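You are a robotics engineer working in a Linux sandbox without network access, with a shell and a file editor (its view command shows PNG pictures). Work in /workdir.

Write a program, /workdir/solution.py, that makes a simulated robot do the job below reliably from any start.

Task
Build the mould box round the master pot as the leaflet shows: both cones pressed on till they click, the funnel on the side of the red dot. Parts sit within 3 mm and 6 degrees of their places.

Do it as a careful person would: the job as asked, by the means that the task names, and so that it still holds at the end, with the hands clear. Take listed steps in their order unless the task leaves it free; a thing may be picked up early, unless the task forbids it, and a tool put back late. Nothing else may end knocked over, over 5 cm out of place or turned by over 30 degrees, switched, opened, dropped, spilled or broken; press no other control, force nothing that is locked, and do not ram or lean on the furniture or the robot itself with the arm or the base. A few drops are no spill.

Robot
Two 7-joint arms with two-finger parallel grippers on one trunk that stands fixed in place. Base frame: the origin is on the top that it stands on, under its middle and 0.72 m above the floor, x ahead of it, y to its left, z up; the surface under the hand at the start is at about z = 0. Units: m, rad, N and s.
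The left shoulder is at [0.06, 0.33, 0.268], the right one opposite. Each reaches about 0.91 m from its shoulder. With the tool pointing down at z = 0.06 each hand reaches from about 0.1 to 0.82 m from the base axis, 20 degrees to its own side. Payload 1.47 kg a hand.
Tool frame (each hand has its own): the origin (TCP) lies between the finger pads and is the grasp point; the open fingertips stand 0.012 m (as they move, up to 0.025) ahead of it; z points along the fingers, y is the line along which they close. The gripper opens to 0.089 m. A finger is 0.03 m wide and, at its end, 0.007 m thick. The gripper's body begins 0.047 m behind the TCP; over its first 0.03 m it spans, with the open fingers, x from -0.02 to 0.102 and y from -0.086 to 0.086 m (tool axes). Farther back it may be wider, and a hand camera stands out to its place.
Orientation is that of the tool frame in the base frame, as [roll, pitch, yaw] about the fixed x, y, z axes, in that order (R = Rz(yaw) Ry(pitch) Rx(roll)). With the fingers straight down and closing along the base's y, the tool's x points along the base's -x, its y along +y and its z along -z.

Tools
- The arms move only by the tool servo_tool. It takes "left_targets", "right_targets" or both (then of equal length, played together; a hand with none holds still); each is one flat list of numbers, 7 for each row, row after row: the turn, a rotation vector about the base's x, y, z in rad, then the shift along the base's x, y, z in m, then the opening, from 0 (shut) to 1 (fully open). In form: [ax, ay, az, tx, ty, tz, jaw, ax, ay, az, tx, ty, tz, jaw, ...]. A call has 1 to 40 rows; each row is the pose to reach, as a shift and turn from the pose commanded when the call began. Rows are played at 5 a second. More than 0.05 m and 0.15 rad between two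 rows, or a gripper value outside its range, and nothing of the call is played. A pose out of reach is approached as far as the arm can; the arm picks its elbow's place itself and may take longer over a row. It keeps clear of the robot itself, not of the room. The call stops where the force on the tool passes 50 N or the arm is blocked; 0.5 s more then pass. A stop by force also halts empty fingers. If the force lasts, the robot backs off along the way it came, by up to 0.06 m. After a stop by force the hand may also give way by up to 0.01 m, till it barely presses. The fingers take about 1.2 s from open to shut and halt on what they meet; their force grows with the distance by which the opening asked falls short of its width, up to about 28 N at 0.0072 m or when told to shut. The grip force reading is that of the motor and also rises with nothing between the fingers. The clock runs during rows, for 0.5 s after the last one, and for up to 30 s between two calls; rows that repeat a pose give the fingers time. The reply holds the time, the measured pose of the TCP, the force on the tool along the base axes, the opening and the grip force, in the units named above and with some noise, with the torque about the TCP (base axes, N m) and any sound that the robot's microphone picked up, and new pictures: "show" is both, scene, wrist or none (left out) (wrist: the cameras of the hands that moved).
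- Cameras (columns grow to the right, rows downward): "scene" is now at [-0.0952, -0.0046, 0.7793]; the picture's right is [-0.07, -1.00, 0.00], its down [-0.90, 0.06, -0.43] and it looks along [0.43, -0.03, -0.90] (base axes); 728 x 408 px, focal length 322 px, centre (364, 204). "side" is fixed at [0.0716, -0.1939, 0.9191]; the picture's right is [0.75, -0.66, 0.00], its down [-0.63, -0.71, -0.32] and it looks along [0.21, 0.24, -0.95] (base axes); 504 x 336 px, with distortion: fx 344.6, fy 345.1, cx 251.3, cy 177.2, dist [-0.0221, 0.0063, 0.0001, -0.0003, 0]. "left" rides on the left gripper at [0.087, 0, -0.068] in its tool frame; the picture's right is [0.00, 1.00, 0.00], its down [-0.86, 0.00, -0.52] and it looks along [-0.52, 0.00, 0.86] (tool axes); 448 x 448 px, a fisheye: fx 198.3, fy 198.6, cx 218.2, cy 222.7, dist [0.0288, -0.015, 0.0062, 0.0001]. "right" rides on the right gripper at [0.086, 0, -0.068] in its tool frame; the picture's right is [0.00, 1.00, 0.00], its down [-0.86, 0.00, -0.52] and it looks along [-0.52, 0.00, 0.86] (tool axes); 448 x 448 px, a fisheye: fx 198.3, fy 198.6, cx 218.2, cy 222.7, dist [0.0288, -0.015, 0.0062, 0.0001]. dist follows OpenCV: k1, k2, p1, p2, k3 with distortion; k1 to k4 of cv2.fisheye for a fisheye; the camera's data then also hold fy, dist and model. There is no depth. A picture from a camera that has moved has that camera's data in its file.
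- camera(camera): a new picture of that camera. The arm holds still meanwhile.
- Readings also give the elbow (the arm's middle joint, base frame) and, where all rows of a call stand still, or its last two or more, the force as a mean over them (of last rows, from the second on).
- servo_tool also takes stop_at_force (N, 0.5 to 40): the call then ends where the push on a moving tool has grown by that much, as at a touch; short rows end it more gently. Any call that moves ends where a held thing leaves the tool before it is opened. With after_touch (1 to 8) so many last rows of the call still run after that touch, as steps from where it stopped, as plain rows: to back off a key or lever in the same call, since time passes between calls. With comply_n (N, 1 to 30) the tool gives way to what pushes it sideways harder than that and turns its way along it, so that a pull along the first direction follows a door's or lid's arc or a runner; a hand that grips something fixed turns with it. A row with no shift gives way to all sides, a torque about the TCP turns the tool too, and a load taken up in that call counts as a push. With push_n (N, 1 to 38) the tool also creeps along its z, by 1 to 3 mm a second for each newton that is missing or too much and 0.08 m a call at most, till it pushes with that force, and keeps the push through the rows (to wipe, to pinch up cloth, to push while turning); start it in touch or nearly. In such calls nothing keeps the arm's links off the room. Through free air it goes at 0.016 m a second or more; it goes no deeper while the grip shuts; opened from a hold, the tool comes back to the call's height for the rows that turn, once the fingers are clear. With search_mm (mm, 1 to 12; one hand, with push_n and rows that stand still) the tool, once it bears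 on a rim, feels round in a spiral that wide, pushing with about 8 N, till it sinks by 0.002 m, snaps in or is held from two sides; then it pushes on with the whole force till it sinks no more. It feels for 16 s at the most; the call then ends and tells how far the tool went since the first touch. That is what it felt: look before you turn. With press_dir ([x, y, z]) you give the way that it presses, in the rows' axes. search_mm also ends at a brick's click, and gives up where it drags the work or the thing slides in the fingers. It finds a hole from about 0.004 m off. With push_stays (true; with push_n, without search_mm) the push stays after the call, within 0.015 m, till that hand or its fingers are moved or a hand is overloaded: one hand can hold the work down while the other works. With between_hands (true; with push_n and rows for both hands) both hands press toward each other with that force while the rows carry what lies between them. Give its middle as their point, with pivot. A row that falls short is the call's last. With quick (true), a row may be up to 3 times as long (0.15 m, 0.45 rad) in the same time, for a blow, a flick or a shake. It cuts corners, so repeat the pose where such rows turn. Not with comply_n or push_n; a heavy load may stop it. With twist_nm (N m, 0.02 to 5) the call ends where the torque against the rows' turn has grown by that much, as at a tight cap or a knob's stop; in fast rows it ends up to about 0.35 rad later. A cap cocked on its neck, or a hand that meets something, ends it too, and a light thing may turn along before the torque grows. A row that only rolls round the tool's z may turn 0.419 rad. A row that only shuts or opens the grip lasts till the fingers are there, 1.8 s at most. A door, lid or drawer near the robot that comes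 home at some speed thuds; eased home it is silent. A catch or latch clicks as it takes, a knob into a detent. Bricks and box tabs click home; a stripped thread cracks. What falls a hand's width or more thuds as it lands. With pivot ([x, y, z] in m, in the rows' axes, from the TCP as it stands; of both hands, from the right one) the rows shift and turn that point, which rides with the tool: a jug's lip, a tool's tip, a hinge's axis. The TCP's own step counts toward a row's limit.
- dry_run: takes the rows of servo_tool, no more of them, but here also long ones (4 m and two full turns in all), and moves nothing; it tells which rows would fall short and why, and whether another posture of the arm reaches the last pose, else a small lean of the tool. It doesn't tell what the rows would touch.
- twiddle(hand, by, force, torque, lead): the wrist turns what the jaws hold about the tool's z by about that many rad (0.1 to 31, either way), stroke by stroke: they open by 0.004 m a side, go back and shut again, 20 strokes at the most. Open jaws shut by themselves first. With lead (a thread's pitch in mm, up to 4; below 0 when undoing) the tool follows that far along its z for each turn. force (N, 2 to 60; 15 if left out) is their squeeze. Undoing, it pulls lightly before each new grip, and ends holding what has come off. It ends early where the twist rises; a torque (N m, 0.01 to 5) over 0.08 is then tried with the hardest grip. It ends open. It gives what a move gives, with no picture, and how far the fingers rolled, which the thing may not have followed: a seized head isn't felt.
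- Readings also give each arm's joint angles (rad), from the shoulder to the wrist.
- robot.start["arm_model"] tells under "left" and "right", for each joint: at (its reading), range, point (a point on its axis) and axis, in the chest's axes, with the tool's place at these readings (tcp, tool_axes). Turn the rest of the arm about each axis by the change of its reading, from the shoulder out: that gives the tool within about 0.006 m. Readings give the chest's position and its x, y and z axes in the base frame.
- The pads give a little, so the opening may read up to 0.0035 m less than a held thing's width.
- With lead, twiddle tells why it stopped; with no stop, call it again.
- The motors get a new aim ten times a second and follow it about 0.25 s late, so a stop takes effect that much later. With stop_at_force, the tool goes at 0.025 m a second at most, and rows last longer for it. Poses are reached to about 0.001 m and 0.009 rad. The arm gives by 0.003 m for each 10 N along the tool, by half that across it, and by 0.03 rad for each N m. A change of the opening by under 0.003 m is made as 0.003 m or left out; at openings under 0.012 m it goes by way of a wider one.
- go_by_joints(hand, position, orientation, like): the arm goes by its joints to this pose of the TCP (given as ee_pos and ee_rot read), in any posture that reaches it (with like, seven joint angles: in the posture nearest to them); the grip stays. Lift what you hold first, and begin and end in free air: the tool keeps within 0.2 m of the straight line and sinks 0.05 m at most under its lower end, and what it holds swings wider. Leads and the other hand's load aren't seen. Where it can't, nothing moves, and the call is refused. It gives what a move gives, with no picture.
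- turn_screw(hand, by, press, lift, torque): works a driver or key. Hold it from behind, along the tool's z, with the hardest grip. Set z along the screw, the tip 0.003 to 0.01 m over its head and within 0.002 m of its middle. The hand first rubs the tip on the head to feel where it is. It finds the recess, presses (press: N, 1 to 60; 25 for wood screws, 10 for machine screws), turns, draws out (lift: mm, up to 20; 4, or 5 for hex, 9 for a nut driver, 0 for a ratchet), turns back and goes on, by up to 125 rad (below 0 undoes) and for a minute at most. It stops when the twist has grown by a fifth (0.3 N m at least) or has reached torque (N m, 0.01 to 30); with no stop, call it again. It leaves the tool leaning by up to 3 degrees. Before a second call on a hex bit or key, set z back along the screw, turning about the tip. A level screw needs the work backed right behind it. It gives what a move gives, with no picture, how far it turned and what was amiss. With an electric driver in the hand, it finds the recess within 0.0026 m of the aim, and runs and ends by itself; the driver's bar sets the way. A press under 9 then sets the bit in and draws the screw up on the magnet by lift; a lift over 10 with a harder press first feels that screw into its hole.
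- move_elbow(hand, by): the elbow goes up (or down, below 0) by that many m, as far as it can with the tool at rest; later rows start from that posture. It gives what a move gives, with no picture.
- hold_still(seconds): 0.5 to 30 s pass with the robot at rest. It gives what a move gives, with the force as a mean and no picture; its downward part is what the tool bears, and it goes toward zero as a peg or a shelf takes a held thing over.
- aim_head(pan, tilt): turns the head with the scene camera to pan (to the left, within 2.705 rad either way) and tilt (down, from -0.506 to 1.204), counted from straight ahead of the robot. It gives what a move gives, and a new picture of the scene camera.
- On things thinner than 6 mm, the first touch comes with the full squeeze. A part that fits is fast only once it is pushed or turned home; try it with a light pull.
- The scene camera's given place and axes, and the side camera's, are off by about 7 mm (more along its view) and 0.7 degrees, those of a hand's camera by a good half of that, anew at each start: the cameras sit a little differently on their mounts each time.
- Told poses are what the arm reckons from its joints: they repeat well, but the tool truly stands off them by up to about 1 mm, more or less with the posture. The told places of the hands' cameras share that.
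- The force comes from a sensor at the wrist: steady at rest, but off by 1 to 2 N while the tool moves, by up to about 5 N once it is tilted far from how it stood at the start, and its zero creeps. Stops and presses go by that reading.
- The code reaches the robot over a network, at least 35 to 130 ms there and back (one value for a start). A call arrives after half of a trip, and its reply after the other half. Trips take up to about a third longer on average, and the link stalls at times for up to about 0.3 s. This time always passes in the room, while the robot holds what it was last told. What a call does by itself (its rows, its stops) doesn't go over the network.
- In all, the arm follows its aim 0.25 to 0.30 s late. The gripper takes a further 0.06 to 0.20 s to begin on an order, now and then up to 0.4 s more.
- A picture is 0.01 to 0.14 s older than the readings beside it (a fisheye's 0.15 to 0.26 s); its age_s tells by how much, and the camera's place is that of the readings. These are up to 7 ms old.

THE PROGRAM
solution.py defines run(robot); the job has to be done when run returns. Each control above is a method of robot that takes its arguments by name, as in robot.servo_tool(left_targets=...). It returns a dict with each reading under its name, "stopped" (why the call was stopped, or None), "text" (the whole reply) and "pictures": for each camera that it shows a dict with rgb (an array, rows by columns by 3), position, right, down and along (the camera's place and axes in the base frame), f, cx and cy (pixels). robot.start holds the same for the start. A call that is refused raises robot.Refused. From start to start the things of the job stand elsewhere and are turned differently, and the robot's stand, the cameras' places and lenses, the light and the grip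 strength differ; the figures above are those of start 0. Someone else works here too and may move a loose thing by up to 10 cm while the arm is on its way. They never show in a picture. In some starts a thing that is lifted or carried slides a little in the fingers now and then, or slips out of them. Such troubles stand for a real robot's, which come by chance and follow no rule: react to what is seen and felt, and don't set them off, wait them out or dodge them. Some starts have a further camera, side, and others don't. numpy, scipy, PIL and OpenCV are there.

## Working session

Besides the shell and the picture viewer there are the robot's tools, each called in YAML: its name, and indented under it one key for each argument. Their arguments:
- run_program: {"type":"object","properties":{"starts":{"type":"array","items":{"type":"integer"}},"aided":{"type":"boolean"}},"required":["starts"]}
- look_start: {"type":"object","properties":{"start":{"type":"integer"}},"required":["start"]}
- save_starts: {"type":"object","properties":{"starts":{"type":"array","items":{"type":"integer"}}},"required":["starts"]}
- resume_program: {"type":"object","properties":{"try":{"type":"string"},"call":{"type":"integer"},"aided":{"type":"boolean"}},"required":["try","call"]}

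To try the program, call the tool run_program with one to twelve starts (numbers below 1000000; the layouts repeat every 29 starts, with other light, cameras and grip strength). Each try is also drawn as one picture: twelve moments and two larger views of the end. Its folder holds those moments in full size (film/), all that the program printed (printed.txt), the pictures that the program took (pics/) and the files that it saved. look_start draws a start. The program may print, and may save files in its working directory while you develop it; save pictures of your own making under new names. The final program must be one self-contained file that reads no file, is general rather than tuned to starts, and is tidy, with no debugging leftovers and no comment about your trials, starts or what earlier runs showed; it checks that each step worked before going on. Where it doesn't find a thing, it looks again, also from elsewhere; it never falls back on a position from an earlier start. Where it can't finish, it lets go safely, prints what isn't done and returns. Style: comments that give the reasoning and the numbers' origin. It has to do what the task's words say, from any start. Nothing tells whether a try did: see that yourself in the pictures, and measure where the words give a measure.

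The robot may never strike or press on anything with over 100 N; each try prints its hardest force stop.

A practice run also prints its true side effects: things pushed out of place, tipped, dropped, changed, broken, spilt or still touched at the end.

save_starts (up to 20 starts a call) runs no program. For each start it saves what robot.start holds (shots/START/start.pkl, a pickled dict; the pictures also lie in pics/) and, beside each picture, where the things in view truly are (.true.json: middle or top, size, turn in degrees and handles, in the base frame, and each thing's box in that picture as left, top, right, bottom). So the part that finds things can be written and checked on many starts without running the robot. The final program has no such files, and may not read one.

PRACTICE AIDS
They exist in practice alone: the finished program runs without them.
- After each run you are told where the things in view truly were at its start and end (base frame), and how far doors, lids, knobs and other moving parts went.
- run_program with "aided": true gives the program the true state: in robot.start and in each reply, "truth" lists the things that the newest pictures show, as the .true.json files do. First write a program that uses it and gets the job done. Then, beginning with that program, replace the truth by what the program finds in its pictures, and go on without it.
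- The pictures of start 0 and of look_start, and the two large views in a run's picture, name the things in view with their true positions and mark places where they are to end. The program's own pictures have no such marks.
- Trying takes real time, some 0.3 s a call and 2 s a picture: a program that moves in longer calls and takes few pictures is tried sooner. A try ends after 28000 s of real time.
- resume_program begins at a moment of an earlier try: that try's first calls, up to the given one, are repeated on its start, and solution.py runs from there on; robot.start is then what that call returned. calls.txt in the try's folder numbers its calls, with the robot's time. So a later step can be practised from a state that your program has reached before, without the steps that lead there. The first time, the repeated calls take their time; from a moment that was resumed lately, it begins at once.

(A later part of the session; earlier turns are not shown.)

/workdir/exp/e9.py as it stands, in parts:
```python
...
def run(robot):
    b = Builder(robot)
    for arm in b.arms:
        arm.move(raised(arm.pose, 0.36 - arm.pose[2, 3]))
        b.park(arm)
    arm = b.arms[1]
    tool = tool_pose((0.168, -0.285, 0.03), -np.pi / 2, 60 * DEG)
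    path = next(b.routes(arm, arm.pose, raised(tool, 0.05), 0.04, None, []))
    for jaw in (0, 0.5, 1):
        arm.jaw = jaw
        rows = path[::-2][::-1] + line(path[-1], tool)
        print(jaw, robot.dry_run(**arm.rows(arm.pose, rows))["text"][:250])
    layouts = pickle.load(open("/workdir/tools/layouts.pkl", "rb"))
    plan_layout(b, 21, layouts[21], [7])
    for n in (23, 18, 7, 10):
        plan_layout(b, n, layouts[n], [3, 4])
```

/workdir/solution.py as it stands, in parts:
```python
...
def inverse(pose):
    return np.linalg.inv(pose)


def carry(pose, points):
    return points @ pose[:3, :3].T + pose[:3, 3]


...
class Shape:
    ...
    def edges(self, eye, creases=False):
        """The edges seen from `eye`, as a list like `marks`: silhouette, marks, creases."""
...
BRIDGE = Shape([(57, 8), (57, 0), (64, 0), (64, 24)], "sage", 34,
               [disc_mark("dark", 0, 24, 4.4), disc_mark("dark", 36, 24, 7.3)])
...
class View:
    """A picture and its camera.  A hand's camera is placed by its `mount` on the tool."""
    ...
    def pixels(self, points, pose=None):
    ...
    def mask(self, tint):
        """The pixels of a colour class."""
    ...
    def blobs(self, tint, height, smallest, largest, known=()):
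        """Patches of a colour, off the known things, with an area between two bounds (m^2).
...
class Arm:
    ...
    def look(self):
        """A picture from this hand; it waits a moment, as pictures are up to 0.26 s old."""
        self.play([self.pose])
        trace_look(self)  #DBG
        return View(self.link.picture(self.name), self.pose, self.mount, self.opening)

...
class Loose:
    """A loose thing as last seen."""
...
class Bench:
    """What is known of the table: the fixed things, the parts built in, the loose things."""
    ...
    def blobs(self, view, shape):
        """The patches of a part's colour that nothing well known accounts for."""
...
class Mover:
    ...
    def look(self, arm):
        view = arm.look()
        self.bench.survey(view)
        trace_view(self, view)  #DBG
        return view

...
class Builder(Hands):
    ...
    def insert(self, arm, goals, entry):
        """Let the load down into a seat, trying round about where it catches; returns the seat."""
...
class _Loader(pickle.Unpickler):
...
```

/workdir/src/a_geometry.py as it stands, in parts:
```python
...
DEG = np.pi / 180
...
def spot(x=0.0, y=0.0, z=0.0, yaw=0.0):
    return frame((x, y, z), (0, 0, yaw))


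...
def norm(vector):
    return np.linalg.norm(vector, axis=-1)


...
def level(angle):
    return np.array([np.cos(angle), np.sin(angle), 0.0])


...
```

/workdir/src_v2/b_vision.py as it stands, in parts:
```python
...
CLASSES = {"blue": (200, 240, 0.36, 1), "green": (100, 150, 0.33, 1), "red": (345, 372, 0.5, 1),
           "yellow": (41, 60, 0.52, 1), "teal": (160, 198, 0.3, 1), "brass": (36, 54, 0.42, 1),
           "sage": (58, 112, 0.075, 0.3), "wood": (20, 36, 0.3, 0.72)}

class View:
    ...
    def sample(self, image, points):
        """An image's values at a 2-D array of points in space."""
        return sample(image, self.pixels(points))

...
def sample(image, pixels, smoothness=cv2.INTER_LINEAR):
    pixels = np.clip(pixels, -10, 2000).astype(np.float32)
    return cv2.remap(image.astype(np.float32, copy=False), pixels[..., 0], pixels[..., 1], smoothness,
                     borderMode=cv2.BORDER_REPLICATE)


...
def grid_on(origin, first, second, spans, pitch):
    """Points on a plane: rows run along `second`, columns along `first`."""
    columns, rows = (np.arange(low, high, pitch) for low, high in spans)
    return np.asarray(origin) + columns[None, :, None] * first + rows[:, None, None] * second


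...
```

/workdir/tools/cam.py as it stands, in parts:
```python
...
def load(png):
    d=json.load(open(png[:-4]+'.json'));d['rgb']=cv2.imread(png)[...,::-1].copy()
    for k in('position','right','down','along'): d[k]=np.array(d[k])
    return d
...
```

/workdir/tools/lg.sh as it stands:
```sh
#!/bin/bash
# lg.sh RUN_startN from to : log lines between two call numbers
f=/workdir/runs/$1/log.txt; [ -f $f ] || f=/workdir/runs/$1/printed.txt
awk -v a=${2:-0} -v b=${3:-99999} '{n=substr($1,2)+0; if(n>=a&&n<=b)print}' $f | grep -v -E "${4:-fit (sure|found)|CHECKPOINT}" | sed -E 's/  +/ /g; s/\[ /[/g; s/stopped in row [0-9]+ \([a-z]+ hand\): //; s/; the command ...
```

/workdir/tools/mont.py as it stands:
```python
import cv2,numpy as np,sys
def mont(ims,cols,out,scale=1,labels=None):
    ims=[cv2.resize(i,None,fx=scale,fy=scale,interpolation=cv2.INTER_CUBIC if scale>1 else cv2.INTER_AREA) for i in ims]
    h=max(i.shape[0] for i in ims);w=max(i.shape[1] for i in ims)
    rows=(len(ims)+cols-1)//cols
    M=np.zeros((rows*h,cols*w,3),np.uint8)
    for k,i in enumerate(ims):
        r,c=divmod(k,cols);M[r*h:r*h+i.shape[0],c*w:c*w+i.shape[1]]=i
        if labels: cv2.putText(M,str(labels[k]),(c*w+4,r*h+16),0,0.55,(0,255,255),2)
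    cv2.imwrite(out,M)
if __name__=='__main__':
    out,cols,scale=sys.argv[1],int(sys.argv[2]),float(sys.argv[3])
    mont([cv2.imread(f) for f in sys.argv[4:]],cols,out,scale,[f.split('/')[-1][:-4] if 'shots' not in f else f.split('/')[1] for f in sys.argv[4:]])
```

```bash
cd /workdir && W=190 tools/lg.sh 018_start8 350 402 "fit (sure|plate)|CHECKPOINT|dry:" | head -50; python tools/mont.py view/m.png 5 0.8 $(ls runs/018_start8/fit_0{36,37,40}*.jpg)
```

```text
[351 464s] plan left cost 1.4 pick [348 -47 31] h-31 t0 open 50 place [287 100 103] h-90 t-0 refused 0
[354 468s] fit found: x [-0.1 0.4 0. 0. -0. -0.5] swell 0.1 merit 0.33 n 134
[361 477s] gripped 34.0 of 34; off [0.8 0.2 0. ] F [-0.3 -0.5 0.6]
[366 482s] fit held: x [0.4 -0.2 -0.1 0.9 8.2 -6.6 -0. ] swell 0.1 merit 0.30 n 146
[369 484s] fit held: x [0.3 0.4 0.3 -0.9 24.6 -17. 0. ] swell 0.1 merit 0.30 n 144
[373 489s] DEPTH BRIDGE 3 N [0.3 0.4 1.1]
[378 493s] fit seated: x [0.5 0.1 -0.1 -14.7 0.4 3.8] swell -0.1 merit 0.25 n 146
[378 493s] TROUBLE it is not seen in its place
[381 495s] map PIN[439 -211] l90 y-139 g0 | HOLDER[262 -169] l0 y0 g1 | BRIDGE[287 100] l0 y-90 g0 | BRIDGE[286 22] l0 y179 g0 ; all: BBFHP
[385 501s] map BRIDGE[272 9] l0 y-162 g0 | HOLDER[264 -170] l0 y-0 g1 ; all: BBFHP
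[401 535s] tumbled: [0.15 0. 0. 0.21 0.17 0. 0. 0.13 0.18 0. 0. 0.19 0.17 0.16 0.16 0.12] [279.8 49.7 47.3] yaw89.3 lean53.1
[401 535s] fit tumbled: x [2.1 -0.6 -2.6 -12.3 -108.7 30.4] swell -0.1 merit 0.21 n 160
[401 535s] map BRIDGE[285 58] l53 y59 g2 e[-2 -16 -30] ; all: BFHP
[401 535s] 0 picks
[401 535s] no plan: refused 0
[401 535s] 0 picks
[401 535s] no plan: refused 0
[401 535s] 0 picks
[401 535s] no plan: refused 0
[401 535s] TROUBLE no way to take it was found
```

View /workdir/view/m.png

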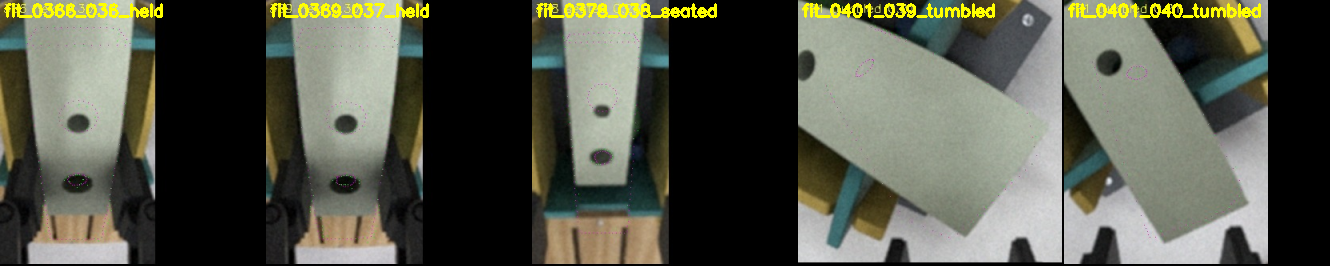

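```bash
cd /workdir && grep -n "BRIDGE" runs/018_start8/log.txt | awk -F'[][ ]' '$2<352' | sed -E 's/^[0-9]+:(\[[0-9]+) .*(BRIDGE[^|;]*).*/\1 \2/' | head -20; W=250 tools/lg.sh 018_start8 338 352 "xxx"; ls runs/018_start8/pics | sed -n 1,200p | grep png | tr '\n' ' '; grep -h "fit sure" runs/018_*/log.txt | sed -E 's/.*merit ([0-9.]+) n ([0-9]+)/\1 \2/' | sort -n | head -12 | tr '\n' ';'; echo; grep -h "fit found" runs/018_*/log.txt | sed -E 's/.*merit ([0-9.]+) n ([0-9]+)/\1 \2/' | sort -n | head -12 | tr '\n' ';'; echo;  grep -h "fit held" runs/018_*/log.txt | sed -E 's/.*merit ([0-9.]+) n ([0-9]+)/\1 \2/' | sort -n | head -12 | tr '\n' ';'; echo;  grep -h "fit seated" runs/018_*/log.txt | sed -E 's/.*merit ([0-9.]+) n ([0-9]+)/\1 \2/' | sort -n | head -12 | tr '\n' ';'
```

```text
[37 BRIDGE[378 -65] l0 y149 g1 e[ 2 -1  0] 
[64 BRIDGE[346 -45] l0 y-31 g1 e[-30  19   0] 
[101 BRIDGE[377 -63] l0 y149 g1 e[1 1 0] 
[349 BRIDGE[348 -47] l0 y-31 g2 e[-28  17   0] 
[339 454s] DEPTH SHORT_WALL 3 N [0.2 0.2 9.8]
[340 456s] DEPTH SHORT_WALL 10 N [0.3 -0.5 0.4]
[345 460s] fit seated: x [0.3 -0.3 -0.6 0.2 -1.6 3.3] swell 0.1 merit 0.75 n 99
[345 460s] CHECKPOINT built7 real 422s
[345 460s] ===== the bridge
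[349 464s] fit sure: x [-0.1 0.1 -0. -0. -0. -1.3] swell -0.2 merit 0.36 n 123
[349 464s] map BRIDGE[348 -47] l0 y-31 g2 e[-28 17 0] | FUNNEL[319 -242] l0 y2 g1 e[0 -2 0] | PIN[425 -247] l90 y90 g0 | HOLDER[263 -170] l0 y0 g1 ; all: BFHP
[349 464s] 104 picks
[351 464s] plan left cost 1.4 pick [348 -47 31] h-31 t0 open 50 place [287 100 103] h-90 t-0 refused 0
000_left.png 000_right.png 000_scene.png 000_side.png 011_scene.png 016_left.png 021_left.png 026_left.png 036_right.png 041_right.png 046_right.png 059_left.png 080_left.png 089_left.png 103_left.png 106_left.png 118_left.png 123_left.png 131_right.png 149_right.png 155_right.png 168_right.png 171_right.png 183_right.png 187_right.png 199_right.png 212_right.png 215_right.png 224_right.png 230_right.png 242_right.png 246_right.png 254_right.png 262_right.png 271_right.png 280_right.png 286_right.png 298_right.png 301_right.png 310_right.png 319_right.png 327_left.png 340_left.png 343_left.png 353_left.png 359_left.png 371_left.png 374_left.png 385_left.png 389_left.png 394_left.png 407_left.png 410_left.png 419_left.png 422_left.png 426_left.png 433_left.png 439_left.png 444_left.png 447_left.png 451_left.png 455_left.png 462_left.png 466_left.png 470_left.png 473_left.png 477_left.png 481_left.png 488_left.png 492_left.png 495_left.png 499_left.png 503_left.png 510_left.png 514_left.png 517_left.png 521_left.png 525_left.png 532_left.png 536_left.png 541_left.png 555_left.png 558_left.png 566_left.png 574_left.png 582_left.png 592_left.png 598_left.png 605_left.png 611_left.png 618_left.png 624_left.png 636_left.png 639_left.png 648_left.png 656_left.png 663_right.png 676_right.png 679_right.png 689_right.png 0.34 121;0.36 123;0.64 37;0.65 42;0.66 60;0.68 35;0.70 42;0.70 43;0.70 99;0.71 133;0.71 35;0.71 37;
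0.19 123;0.24 147;0.32 134;0.33 134;0.48 110;0.63 134;0.66 60;0.67 134;0.67 97;0.69 109;0.69 134;0.69 149;
0.23 138;0.24 146;0.30 141;0.30 144;0.30 146;0.34 141;0.36 146;0.36 146;0.41 29;0.42 33;0.44 42;0.45 32;
0.25 146;0.63 103;0.65 42;0.69 135;0.69 60;0.70 109;0.70 117;0.70 146;0.71 118;0.71 146;0.71 68;0.72 101;
```

```bash
cd /workdir && python tools/mont.py view/m.png 3 1.0 runs/018_start8/pics/{353,359}_left.png runs/018_start8/pics/059_left.png; cat tools/ld.py
```

```text
import sys,json,glob,time,pickle
sys.path[:0]=['/workdir','/workdir/tools']
import solution as S
from solution import *
from solution import _Loader
from mont import mont
def picture(png):
    d=json.load(open(png[:-4]+'.json'));d['rgb']=cv2.imread(png)[...,::-1].copy()
    return d
CAM=np.eye(4);CAM[:3,:3]=Rotation.from_matrix(np.array([[0,1,0],[-.856,0,-.517],[-.517,0,.856]]).T).as_matrix();CAM[:3,3]=CAMERA_IN_TOOL
def state(path):
    st=_Loader(open(path,'rb')).load()
    b=Bench();vars(b).update(st['bench']);b.loose=[Loose(**t) for t in st['loose']]
    return b,dict(zip(('left','right'),st['arms']))
def view(png,arms=None,opening=0.04):
    name=png[:-4].split('_')[-1]
    if name not in('left','right'): return View(picture(png))
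    v=View(picture(png),arms[name]['mount'] if arms else np.eye(4),None,opening)
    v.tool=v.told@inverse(CAM)
    return v
def tile(v,things,matches=(),size=400,pad=25):
    im=np.clip(v.rgb,0,255).astype(np.uint8)[...,::-1]
    P=np.vstack([v.pixels(carry(p,e[1])) for s,p in things for e in s.edges(carry(inverse(p),v.eye))])
    lo=np.maximum(P.min(0)-pad,0).astype(int);hi=np.minimum(P.max(0)+pad,v.size).astype(int)
    sc=size/max(hi-lo)
    im=cv2.resize(im[lo[1]:hi[1],lo[0]:hi[0]],None,fx=sc,fy=sc,interpolation=cv2.INTER_CUBIC)
    F=[m[3][m[5]] for m in matches if m[0] is v]
    for pts,c in ((np.vstack(F) if F else [],(0,255,0)),(P,(255,0,255))):
        for q in pts: cv2.circle(im,tuple(int(a) for a in np.round((q-lo+.5)*sc-.5)),1,c,-1)
    return im
```

View /workdir/view/m.png

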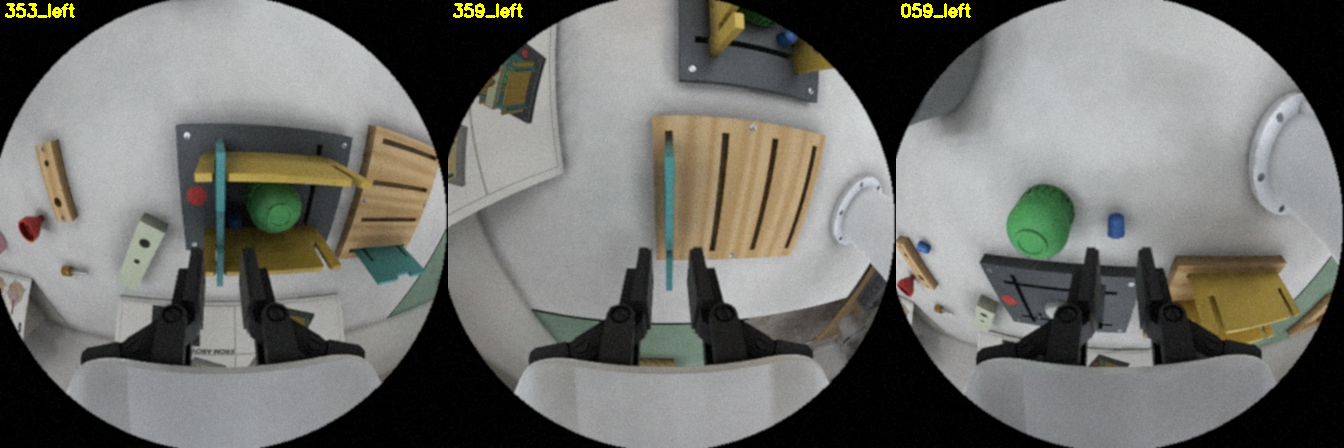

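```bash
cd /workdir && cat > tools/ld.py <<'E'
import sys,json,glob,time,pickle,os
sys.path[:0]=['/workdir','/workdir/tools']
import solution as S
from solution import *
from solution import _Loader
S.trace=lambda *w: print(*w)
def picture(png):
    d=json.load(open(png[:-4]+'.json'));d['rgb']=cv2.imread(png)[...,::-1].copy()
    return d
def state(run,name):
    st=_Loader(open(f'/workdir/runs/{run}/state_{name}.pkl','rb')).load()
    b=Bench();vars(b).update(st['bench']);b.loose=[Loose(**t) for t in st['loose']]
    return b
def looks(run):
    out=[]
    with open(f'/workdir/runs/{run}/looks.pkl','rb') as f:
        while True:
            try: out.append(_Loader(f).load())
            except EOFError: break
    pngs=sorted(p for p in glob.glob(f'/workdir/runs/{run}/pics/*.png') if ('left' in p or 'right' in p) and '/000_' not in p)
    pngs.sort(key=lambda p:int(os.path.basename(p).split('_')[0]))
    for l,p in zip(out,pngs): l['png']=p
    return {l['calls']:l for l in out}
def view(run,call):
    l=looks(run)[call]
    v=View(picture(l['png']),l['tool'],l['mount'],l['opening']); v.look=l
    return v
def tile(v,things,matches=(),size=400,pad=25):
    im=np.clip(v.rgb,0,255).astype(np.uint8)[...,::-1]
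    P=np.vstack([v.pixels(carry(p,e[1])) for s,p in things for e in s.edges(carry(inverse(p),v.eye))])
    lo=np.maximum(P.min(0)-pad,0).astype(int);hi=np.minimum(P.max(0)+pad,v.size).astype(int)
    sc=size/max(hi-lo)
    im=cv2.resize(im[lo[1]:hi[1],lo[0]:hi[0]],None,fx=sc,fy=sc,interpolation=cv2.INTER_CUBIC)
    F=[m[3][m[5]] for m in matches if m[0] is v]
    for pts,c in ((np.vstack(F) if F else [],(0,255,0)),(P,(255,0,255))):
        for q in pts: cv2.circle(im,tuple(int(a) for a in np.round((q-lo+.5)*sc-.5)),1,c,-1)
    out=np.zeros((size,size,3),np.uint8); out[:im.shape[0],:im.shape[1]]=im[:size,:size]
    return out
def save(tiles,path='/workdir/view/m.png',cols=4):
    h=max(t.shape[0] for t in tiles); w=max(t.shape[1] for t in tiles)
    im=np.zeros((h*((len(tiles)-1)//cols+1),w*min(cols,len(tiles)),3),np.uint8)
    for i,t in enumerate(tiles): im[i//cols*h:i//cols*h+t.shape[0],i%cols*w:i%cols*w+t.shape[1]]=t
    cv2.imwrite(path,im)
def bgr(v): return np.ascontiguousarray(np.clip(v.rgb,0,255).astype(np.uint8)[...,::-1])
E
cd /tmp && python - <<'E'
import sys; sys.path.insert(0,'/workdir/tools')
from ld import *
v=view('018_start8',349); b=state('018_start8','built7'); print(v.look['png'])
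im=bgr(v); m=im.copy(); m[v.mask('sage')]=(255,0,255)
B=b.blobs(v,BRIDGE); k=im.copy()
for x in B:
    p=v.pixels(x).round().astype(int); k[p[:,1],p[:,0]]=(0,0,255); print(len(x),x.mean(0))
save([im,m,k])
E
```

```text
/workdir/runs/018_start8/pics/389_left.png
4497 [ 0.34941023 -0.0477209   0.012     ]
```

View /workdir/view/m.png

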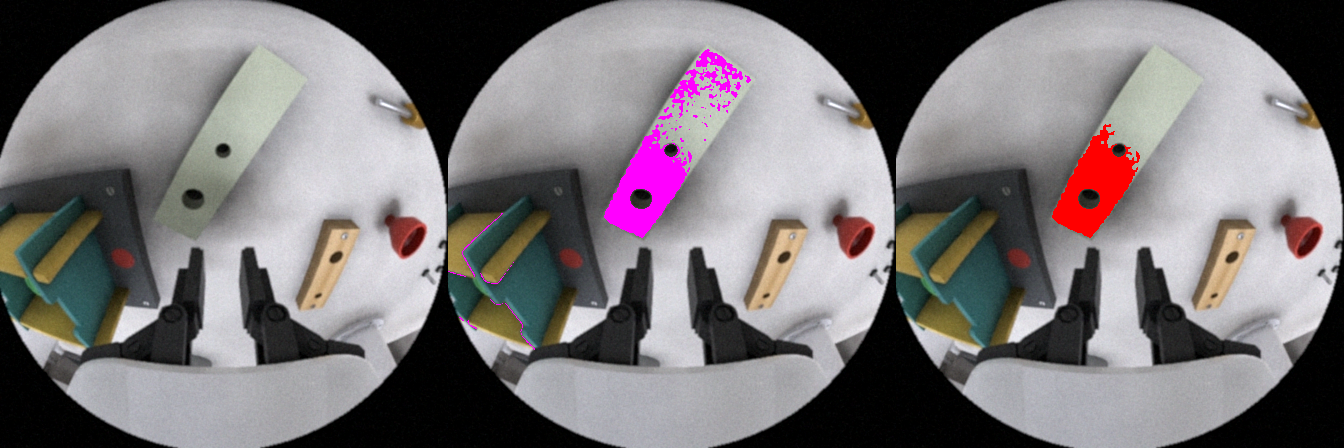

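```bash
cd /workdir && cat > tools/merits.py <<'E'
import sys,glob,re,collections,numpy as np
M=collections.defaultdict(list)
for pat in sys.argv[1:]:
  for f in glob.glob(f'/workdir/runs/{pat}_start*/log.txt'):
    step='prep'
    for l in open(f):
        if '=====' in l: step=' '.join(l.split()[-2:] if 'wall' in l else l.split()[-1:])
        m=re.search(r'fit (found|held|seated|plate|tumbled|handed): .*merit ([\d.]+)',l)
        if m: M[step,m.group(1)].append(float(m.group(2)))
for k in sorted(M):
    if k[1]!='plate': v=np.sort(M[k]); print(k,len(v),v[:5],'med',np.median(v))
E
python tools/merits.py 018 016; cd /tmp; python - <<'E'
import sys; sys.path.insert(0,'/workdir/tools')
from ld import *
for run in ('018_start8','018_start1','018_start2','018_start3','018_start4','018_start5','018_start6'):
    L=looks(run); b=state(run,'built7')
    log=open(f'/workdir/runs/{run}/log.txt').read()
    import re
    c=int(re.findall(r'\[(\d+) \d+s\] map .*BRIDGE[^|]* g2',log[log.index('===== the bridge')-20:] )[0]) if re.findall(r'\[(\d+) \d+s\] map .*BRIDGE[^|]* g2',log[log.index('===== the bridge')-20:] ) else None
    if c not in L: print(run,c); continue
    v=view(run,c)
    lay=pickle.load(open('/workdir/tools/layouts.pkl','rb'))[int(run.split('start')[1])]
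    t=[t for t in lay if 'bridge' in t['name']][0]
    P=carry(spot(*t['centre'][:2],0.024,t['yaw']*DEG),grid_on((0,0,0),level(0),level(np.pi/2),((-0.06,0.06),(0.009,0.015)),0.002))
    T=carry(spot(*t['centre'][:2],0.0,t['yaw']*DEG),grid_on((0,0,0),level(0),level(np.pi/2),((-0.06,0.06),(0.035,0.06)),0.002))
    for sg in (1,2.5):
        sm=cv2.GaussianBlur(v.rgb,(0,0),sg); ge=(sm[...,1]-(sm[...,0]+sm[...,2])/2)/sm.max(2); sat=np.ptp(sm,axis=2)/sm.max(2)
        grey=(sat<0.1)&(sm.max(2)>80)
        print(run,sg,'bridge green',np.percentile(v.sample(ge,P),[2,50,98]).round(3),'sat',np.percentile(v.sample(sat,P),[2,50,98]).round(3),'table',np.percentile(v.sample(ge,T),[2,50,90]).round(3))
E
```

```text
('bridge', 'found') 10 [0.19 0.32 0.33 0.48 0.63] med 0.65
('bridge', 'held') 20 [0.23 0.24 0.3  0.3  0.3 ] med 0.605
('bridge', 'seated') 7 [0.25 0.7  0.71 0.72 0.77] med 0.72
('bridge', 'tumbled') 7 [0.21 0.22 0.27 0.29 0.32] med 0.29
('cone', 'found') 34 [0.7  0.76 0.77 0.78 0.79] med 0.865
('cone', 'held') 28 [0.45 0.45 0.45 0.46 0.47] med 0.55
('cone', 'seated') 14 [0.83 0.86 0.88 0.88 0.88] med 0.925
('cone', 'tumbled') 3 [0.81 0.85 0.86] med 0.85
('funnel', 'found') 7 [0.66 0.76 0.79 0.86 0.86] med 0.86
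('funnel', 'held') 10 [0.56 0.57 0.6  0.65 0.7 ] med 0.72
('funnel', 'seated') 5 [0.69 0.71 0.76 0.82 0.91] med 0.76
('funnel', 'tumbled') 1 [0.9] med 0.9
('long wall', 'found') 15 [0.24 0.67 0.69 0.69 0.73] med 0.76
('long wall', 'held') 32 [0.53 0.58 0.59 0.61 0.62] med 0.695
('long wall', 'seated') 14 [0.63 0.69 0.7  0.71 0.72] med 0.745
('long wall', 'tumbled') 1 [0.72] med 0.72
('pin', 'found') 6 [0.78 0.85 0.88 0.88 0.9 ] med 0.88
('pin', 'held') 10 [0.41 0.42 0.44 0.46 0.46] med 0.47
('pin', 'seated') 5 [0.65 0.73 0.76 0.81 0.89] med 0.76
('pot', 'found') 8 [0.7  0.76 0.76 0.76 0.78] med 0.77
('pot', 'held') 14 [0.48 0.49 0.53 0.58 0.6 ] med 0.61
('pot', 'seated') 7 [0.7  0.76 0.76 0.78 0.79] med 0.78
('pot', 'tumbled') 1 [0.86] med 0.86
('short wall', 'found') 14 [0.74 0.76 0.77 0.78 0.8 ] med 0.825
('short wall', 'held') 28 [0.65 0.66 0.66 0.66 0.69] med 0.775
('short wall', 'seated') 14 [0.72 0.75 0.81 0.82 0.82] med 0.85
018_start8 1 bridge green [0.047 0.059 0.08 ] sat [0.061 0.077 0.117] table [-0.022 -0.014 -0.007]
018_start8 2.5 bridge green [0.049 0.057 0.074] sat [0.063 0.074 0.11 ] table [-0.018 -0.014 -0.01 ]
018_start1 1 bridge green [0.056 0.064 0.074] sat [0.076 0.086 0.101] table [-0.018 -0.008 -0.001]
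018_start1 2.5 bridge green [0.06  0.064 0.069] sat [0.08  0.086 0.096] table [-0.014 -0.008 -0.004]
018_start2 1 bridge green [0.057 0.061 0.072] sat [0.072 0.079 0.102] table [-0.015 -0.011 -0.008]
018_start2 2.5 bridge green [0.058 0.06  0.071] sat [0.073 0.078 0.101] table [-0.014 -0.011 -0.009]
018_start3 1 bridge green [0.052 0.06  0.081] sat [0.066 0.078 0.121] table [-0.017 -0.01  -0.005]
018_start3 2.5 bridge green [0.054 0.059 0.078] sat [0.069 0.076 0.118] table [-0.014 -0.01  -0.007]
018_start4 1 bridge green [0.057 0.06  0.063] sat [0.076 0.081 0.084] table [-0.013 -0.009 -0.005]
018_start4 2.5 bridge green [0.058 0.06  0.062] sat [0.077 0.08  0.083] table [-0.011 -0.009 -0.005]
018_start5 1 bridge green [0.057 0.061 0.079] sat [0.071 0.077 0.111] table [-0.013 -0.006 -0.003]
018_start5 2.5 bridge green [0.058 0.061 0.077] sat [0.071 0.077 0.109] table [-0.013 -0.006 -0.003]
018_start6 1 bridge green [0.062 0.067 0.074] sat [0.085 0.093 0.103] table [-0.007 -0.001  0.003]
018_start6 2.5 bridge green [0.064 0.067 0.072] sat [0.088 0.093 0.101] table [-0.005 -0.001  0.001]
```

```bash
cd /tmp; python - <<'E'
import sys; sys.path.insert(0,'/workdir/tools')
from ld import *
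lays=pickle.load(open('/workdir/tools/layouts.pkl','rb'))
bad=[]
for run in ('018_start8','018_start1','018_start2','018_start3','018_start4','018_start5','018_start6'):
    L=looks(run); b=state(run,'prepared'); b.loose=[t for t in b.loose if t.shape is not BRIDGE]
    t=[t for t in lays[int(run.split('start')[1])] if 'bridge' in t['name']][0]
    res={}
    for th in (0.075,0.055,0.045,0.035):
        S.CLASSES['sage']=(58,112,th,0.3); false=0; errs=[]
        for c,l in list(L.items())[:22]:
            v=View(picture(l['png']),l['tool'],l['mount'],l['opening'])
            for x in b.blobs(v,BRIDGE):
                e=norm(x.mean(0)[:2]-t['centre'][:2])
                if e>0.08:
                    false+=1
                    if th==0.045:
                        k=bgr(v); p=v.pixels(x).round().astype(int); k[p[:,1],p[:,0]]=(0,0,255); bad.append(k)
                else: errs.append(e*1000)
        res[th]=(false,len(errs),round(np.percentile(errs,80)))
    print(run,res)
if bad: save(bad[:8])
E
```

```text
018_start8 {0.075: (0, 17, 29), 0.055: (0, 18, 33), 0.045: (0, 18, 34), 0.035: (0, 18, 34)}
018_start1 {0.075: (0, 18, 20), 0.055: (0, 18, 22), 0.045: (0, 18, 23), 0.035: (0, 18, 23)}
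018_start2 {0.075: (0, 18, 21), 0.055: (0, 18, 21), 0.045: (0, 19, 23), 0.035: (0, 19, 23)}
018_start3 {0.075: (0, 19, 35), 0.055: (0, 19, 35), 0.045: (0, 19, 35), 0.035: (0, 19, 36)}
018_start4 {0.075: (0, 21, 42), 0.055: (0, 21, 42), 0.045: (0, 21, 43), 0.035: (0, 21, 42)}
018_start5 {0.075: (0, 14, 27), 0.055: (0, 15, 26), 0.045: (0, 15, 26), 0.035: (0, 15, 26)}
018_start6 {0.075: (0, 11, 27), 0.055: (0, 12, 35), 0.045: (0, 12, 35), 0.035: (0, 12, 35)}
```

```bash
cd /workdir && sed -i 's/"sage": (58, 112, 0.075, 0.3)/"sage": (58, 112, 0.045, 0.3)/' src/b_vision.py; W=170 tools/lg.sh 018_start5 36 66 "fit (sure|plate)|CHECKPOINT|dry:" | head -24; W=170 tools/lg.sh 018_start5 258 320 "fit (sure|plate)|CHECKPOINT|dry:" | head -20; cd /tmp; python - <<'E'
import sys; sys.path.insert(0,'/workdir/tools')
from ld import *
L=looks('018_start5'); print([c for c in L if c<90 or 230<c<300])
save([bgr(view('018_start5',c)) for c in [c for c in L if 30<c<50][:4]+[c for c in L if 250<c<290][:4]])
E
```

```text
[37 70s] calibrated right 3 [336.7 -50.1 0. ] yaw-90.3 lean0.0 [2.1 2.7 -5.7 0.2 -0.2 8. -14.2 -4.3 -1.1] 0.91
[37 70s] rack [339.7 165.1 0. ] yaw-89.9 lean0.0 0.59
[37 70s] map HOLDER[313 -320] l0 y-0 g1 | BRIDGE[432 -209] l0 y-92 g1 e[-1 -2 0] | CONE[324 63] l95 y-19 g2 e[1 0 0] | PIN[400 -391] l90 y109 g0 | CONE[572 -228] l95 y124
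[37 70s] ===== the first cone
[37 70s] 0 picks
[37 70s] no plan: refused 0
[37 70s] 4 picks
[41 82s] plan left cost 9.2 pick [324 63 26] h-90 t0 open 38 place [180 -10 26] h-90 t0 refused 0
[44 91s] fit found: x [-1. 0.5 -0. 0. 0. 1.5] swell -0.2 merit 0.89 n 36
[46 95s] TROUBLE the fingers touched something on the way to it
[49 99s] map CONE[323 63] l95 y-19 g1 e[0 0 0] ; all: BCCFHPP
[53 106s] map BRIDGE[435 -210] l0 y-91 g1 e[2 -3 0] | CONE[577 -235] l95 y134 g0 | CONE[322 63] l95 y-20 g1 e[-1 0 0] ; all: BCCFHPP
[65 122s] tumbled: [0.44 0.45 0.77 0.42 0.41 0.74 0.73 0.43] [313 66 9] h160 t-85
[65 122s] fit tumbled: x [0.2 0.1 1.3 -1.8 -4.4 -2.4] swell -0.3 merit 0.86 n 145
[65 122s] map CONE[323 63] l95 y-20 g2 e[0 0 2] ; all: BCCFHPP
[65 122s] 0 picks
[65 122s] no plan: refused 0
[65 122s] 12 picks
[260 389s] fit seated: x [0.1 0.8 -0.1 1.7 5.2 0. ] swell 0.4 merit 0.76 n 108
[260 389s] ===== the first long wall
[260 389s] 140 picks
[262 389s] plan right cost 1.8 pick [312 165 86] h90 t-0 open 22 place [381 -50 86] h90 t-0 refused 0
[265 393s] fit found: x [-3.8 -1.7 0. 13.2 -0.8 -30.9] swell -0.1 merit 0.24 n 147
[265 393s] TROUBLE it is not as it was
[268 395s] map BRIDGE[433 -207] l0 y-92 g1 e[0 0 0] | FUNNEL[139 -266] l0 y11 g1 e[-2 0 0] | HOLDER[310 -319] l0 y-1 g1 | LONG_WALL[305 181] l0 y88 g0 ; all: BFHLP
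[272 398s] map LONG_WALL[305 172] l0 y89 g0 ; all: BFHLP
[284 413s] tumbled: [0.72 0.61 0.16 0.17 0.2 0.2 0.18 0.2 ] [312.9 164.2 4.6] yaw-90.3 lean7.7
[284 413s] fit tumbled: x [0.2 -3.1 2. 1.4 2.6 0.7] swell -0.4 merit 0.72 n 358
[284 413s] map LONG_WALL[307 164] l8 y-90 g2 e[0 0 0] ; all: BFHLP
[284 413s] 106 picks
[286 413s] plan right cost 2.9 pick [302 164 86] h90 t-0 open 22 place [381 -50 86] h90 t0 refused 0
[289 423s] fit found: x [-0.2 -0.1 -0. 1.3 0.2 0.1] swell 0.0 merit 0.74 n 147
[296 433s] gripped 5.9 of 6; off [-0. 0.5 -0.1] F [-1.3 0.3 0. ]
[301 438s] fit held: x [0.1 0. 0. 3.2 4.3 4.8 0. ] swell -0.3 merit 0.77 n 131
[304 441s] fit held: x [-0.1 0. 0.2 3.3 3.2 4.7 0. ] swell -0.2 merit 0.73 n 131
[308 445s] DEPTH LONG_WALL 3 N [0.2 0.2 -0.2]
[313 450s] fit seated: x [-0.3 0.2 0. 5. 9.8 -4.7] swell -0.1 merit 0.80 n 146
[313 450s] ===== the second long wall
[13, 17, 21, 29, 33, 37, 44, 49, 53, 57, 61, 65, 70, 86, 231, 236, 248, 251, 260, 265, 268, 272, 276, 280, 284, 289]
```

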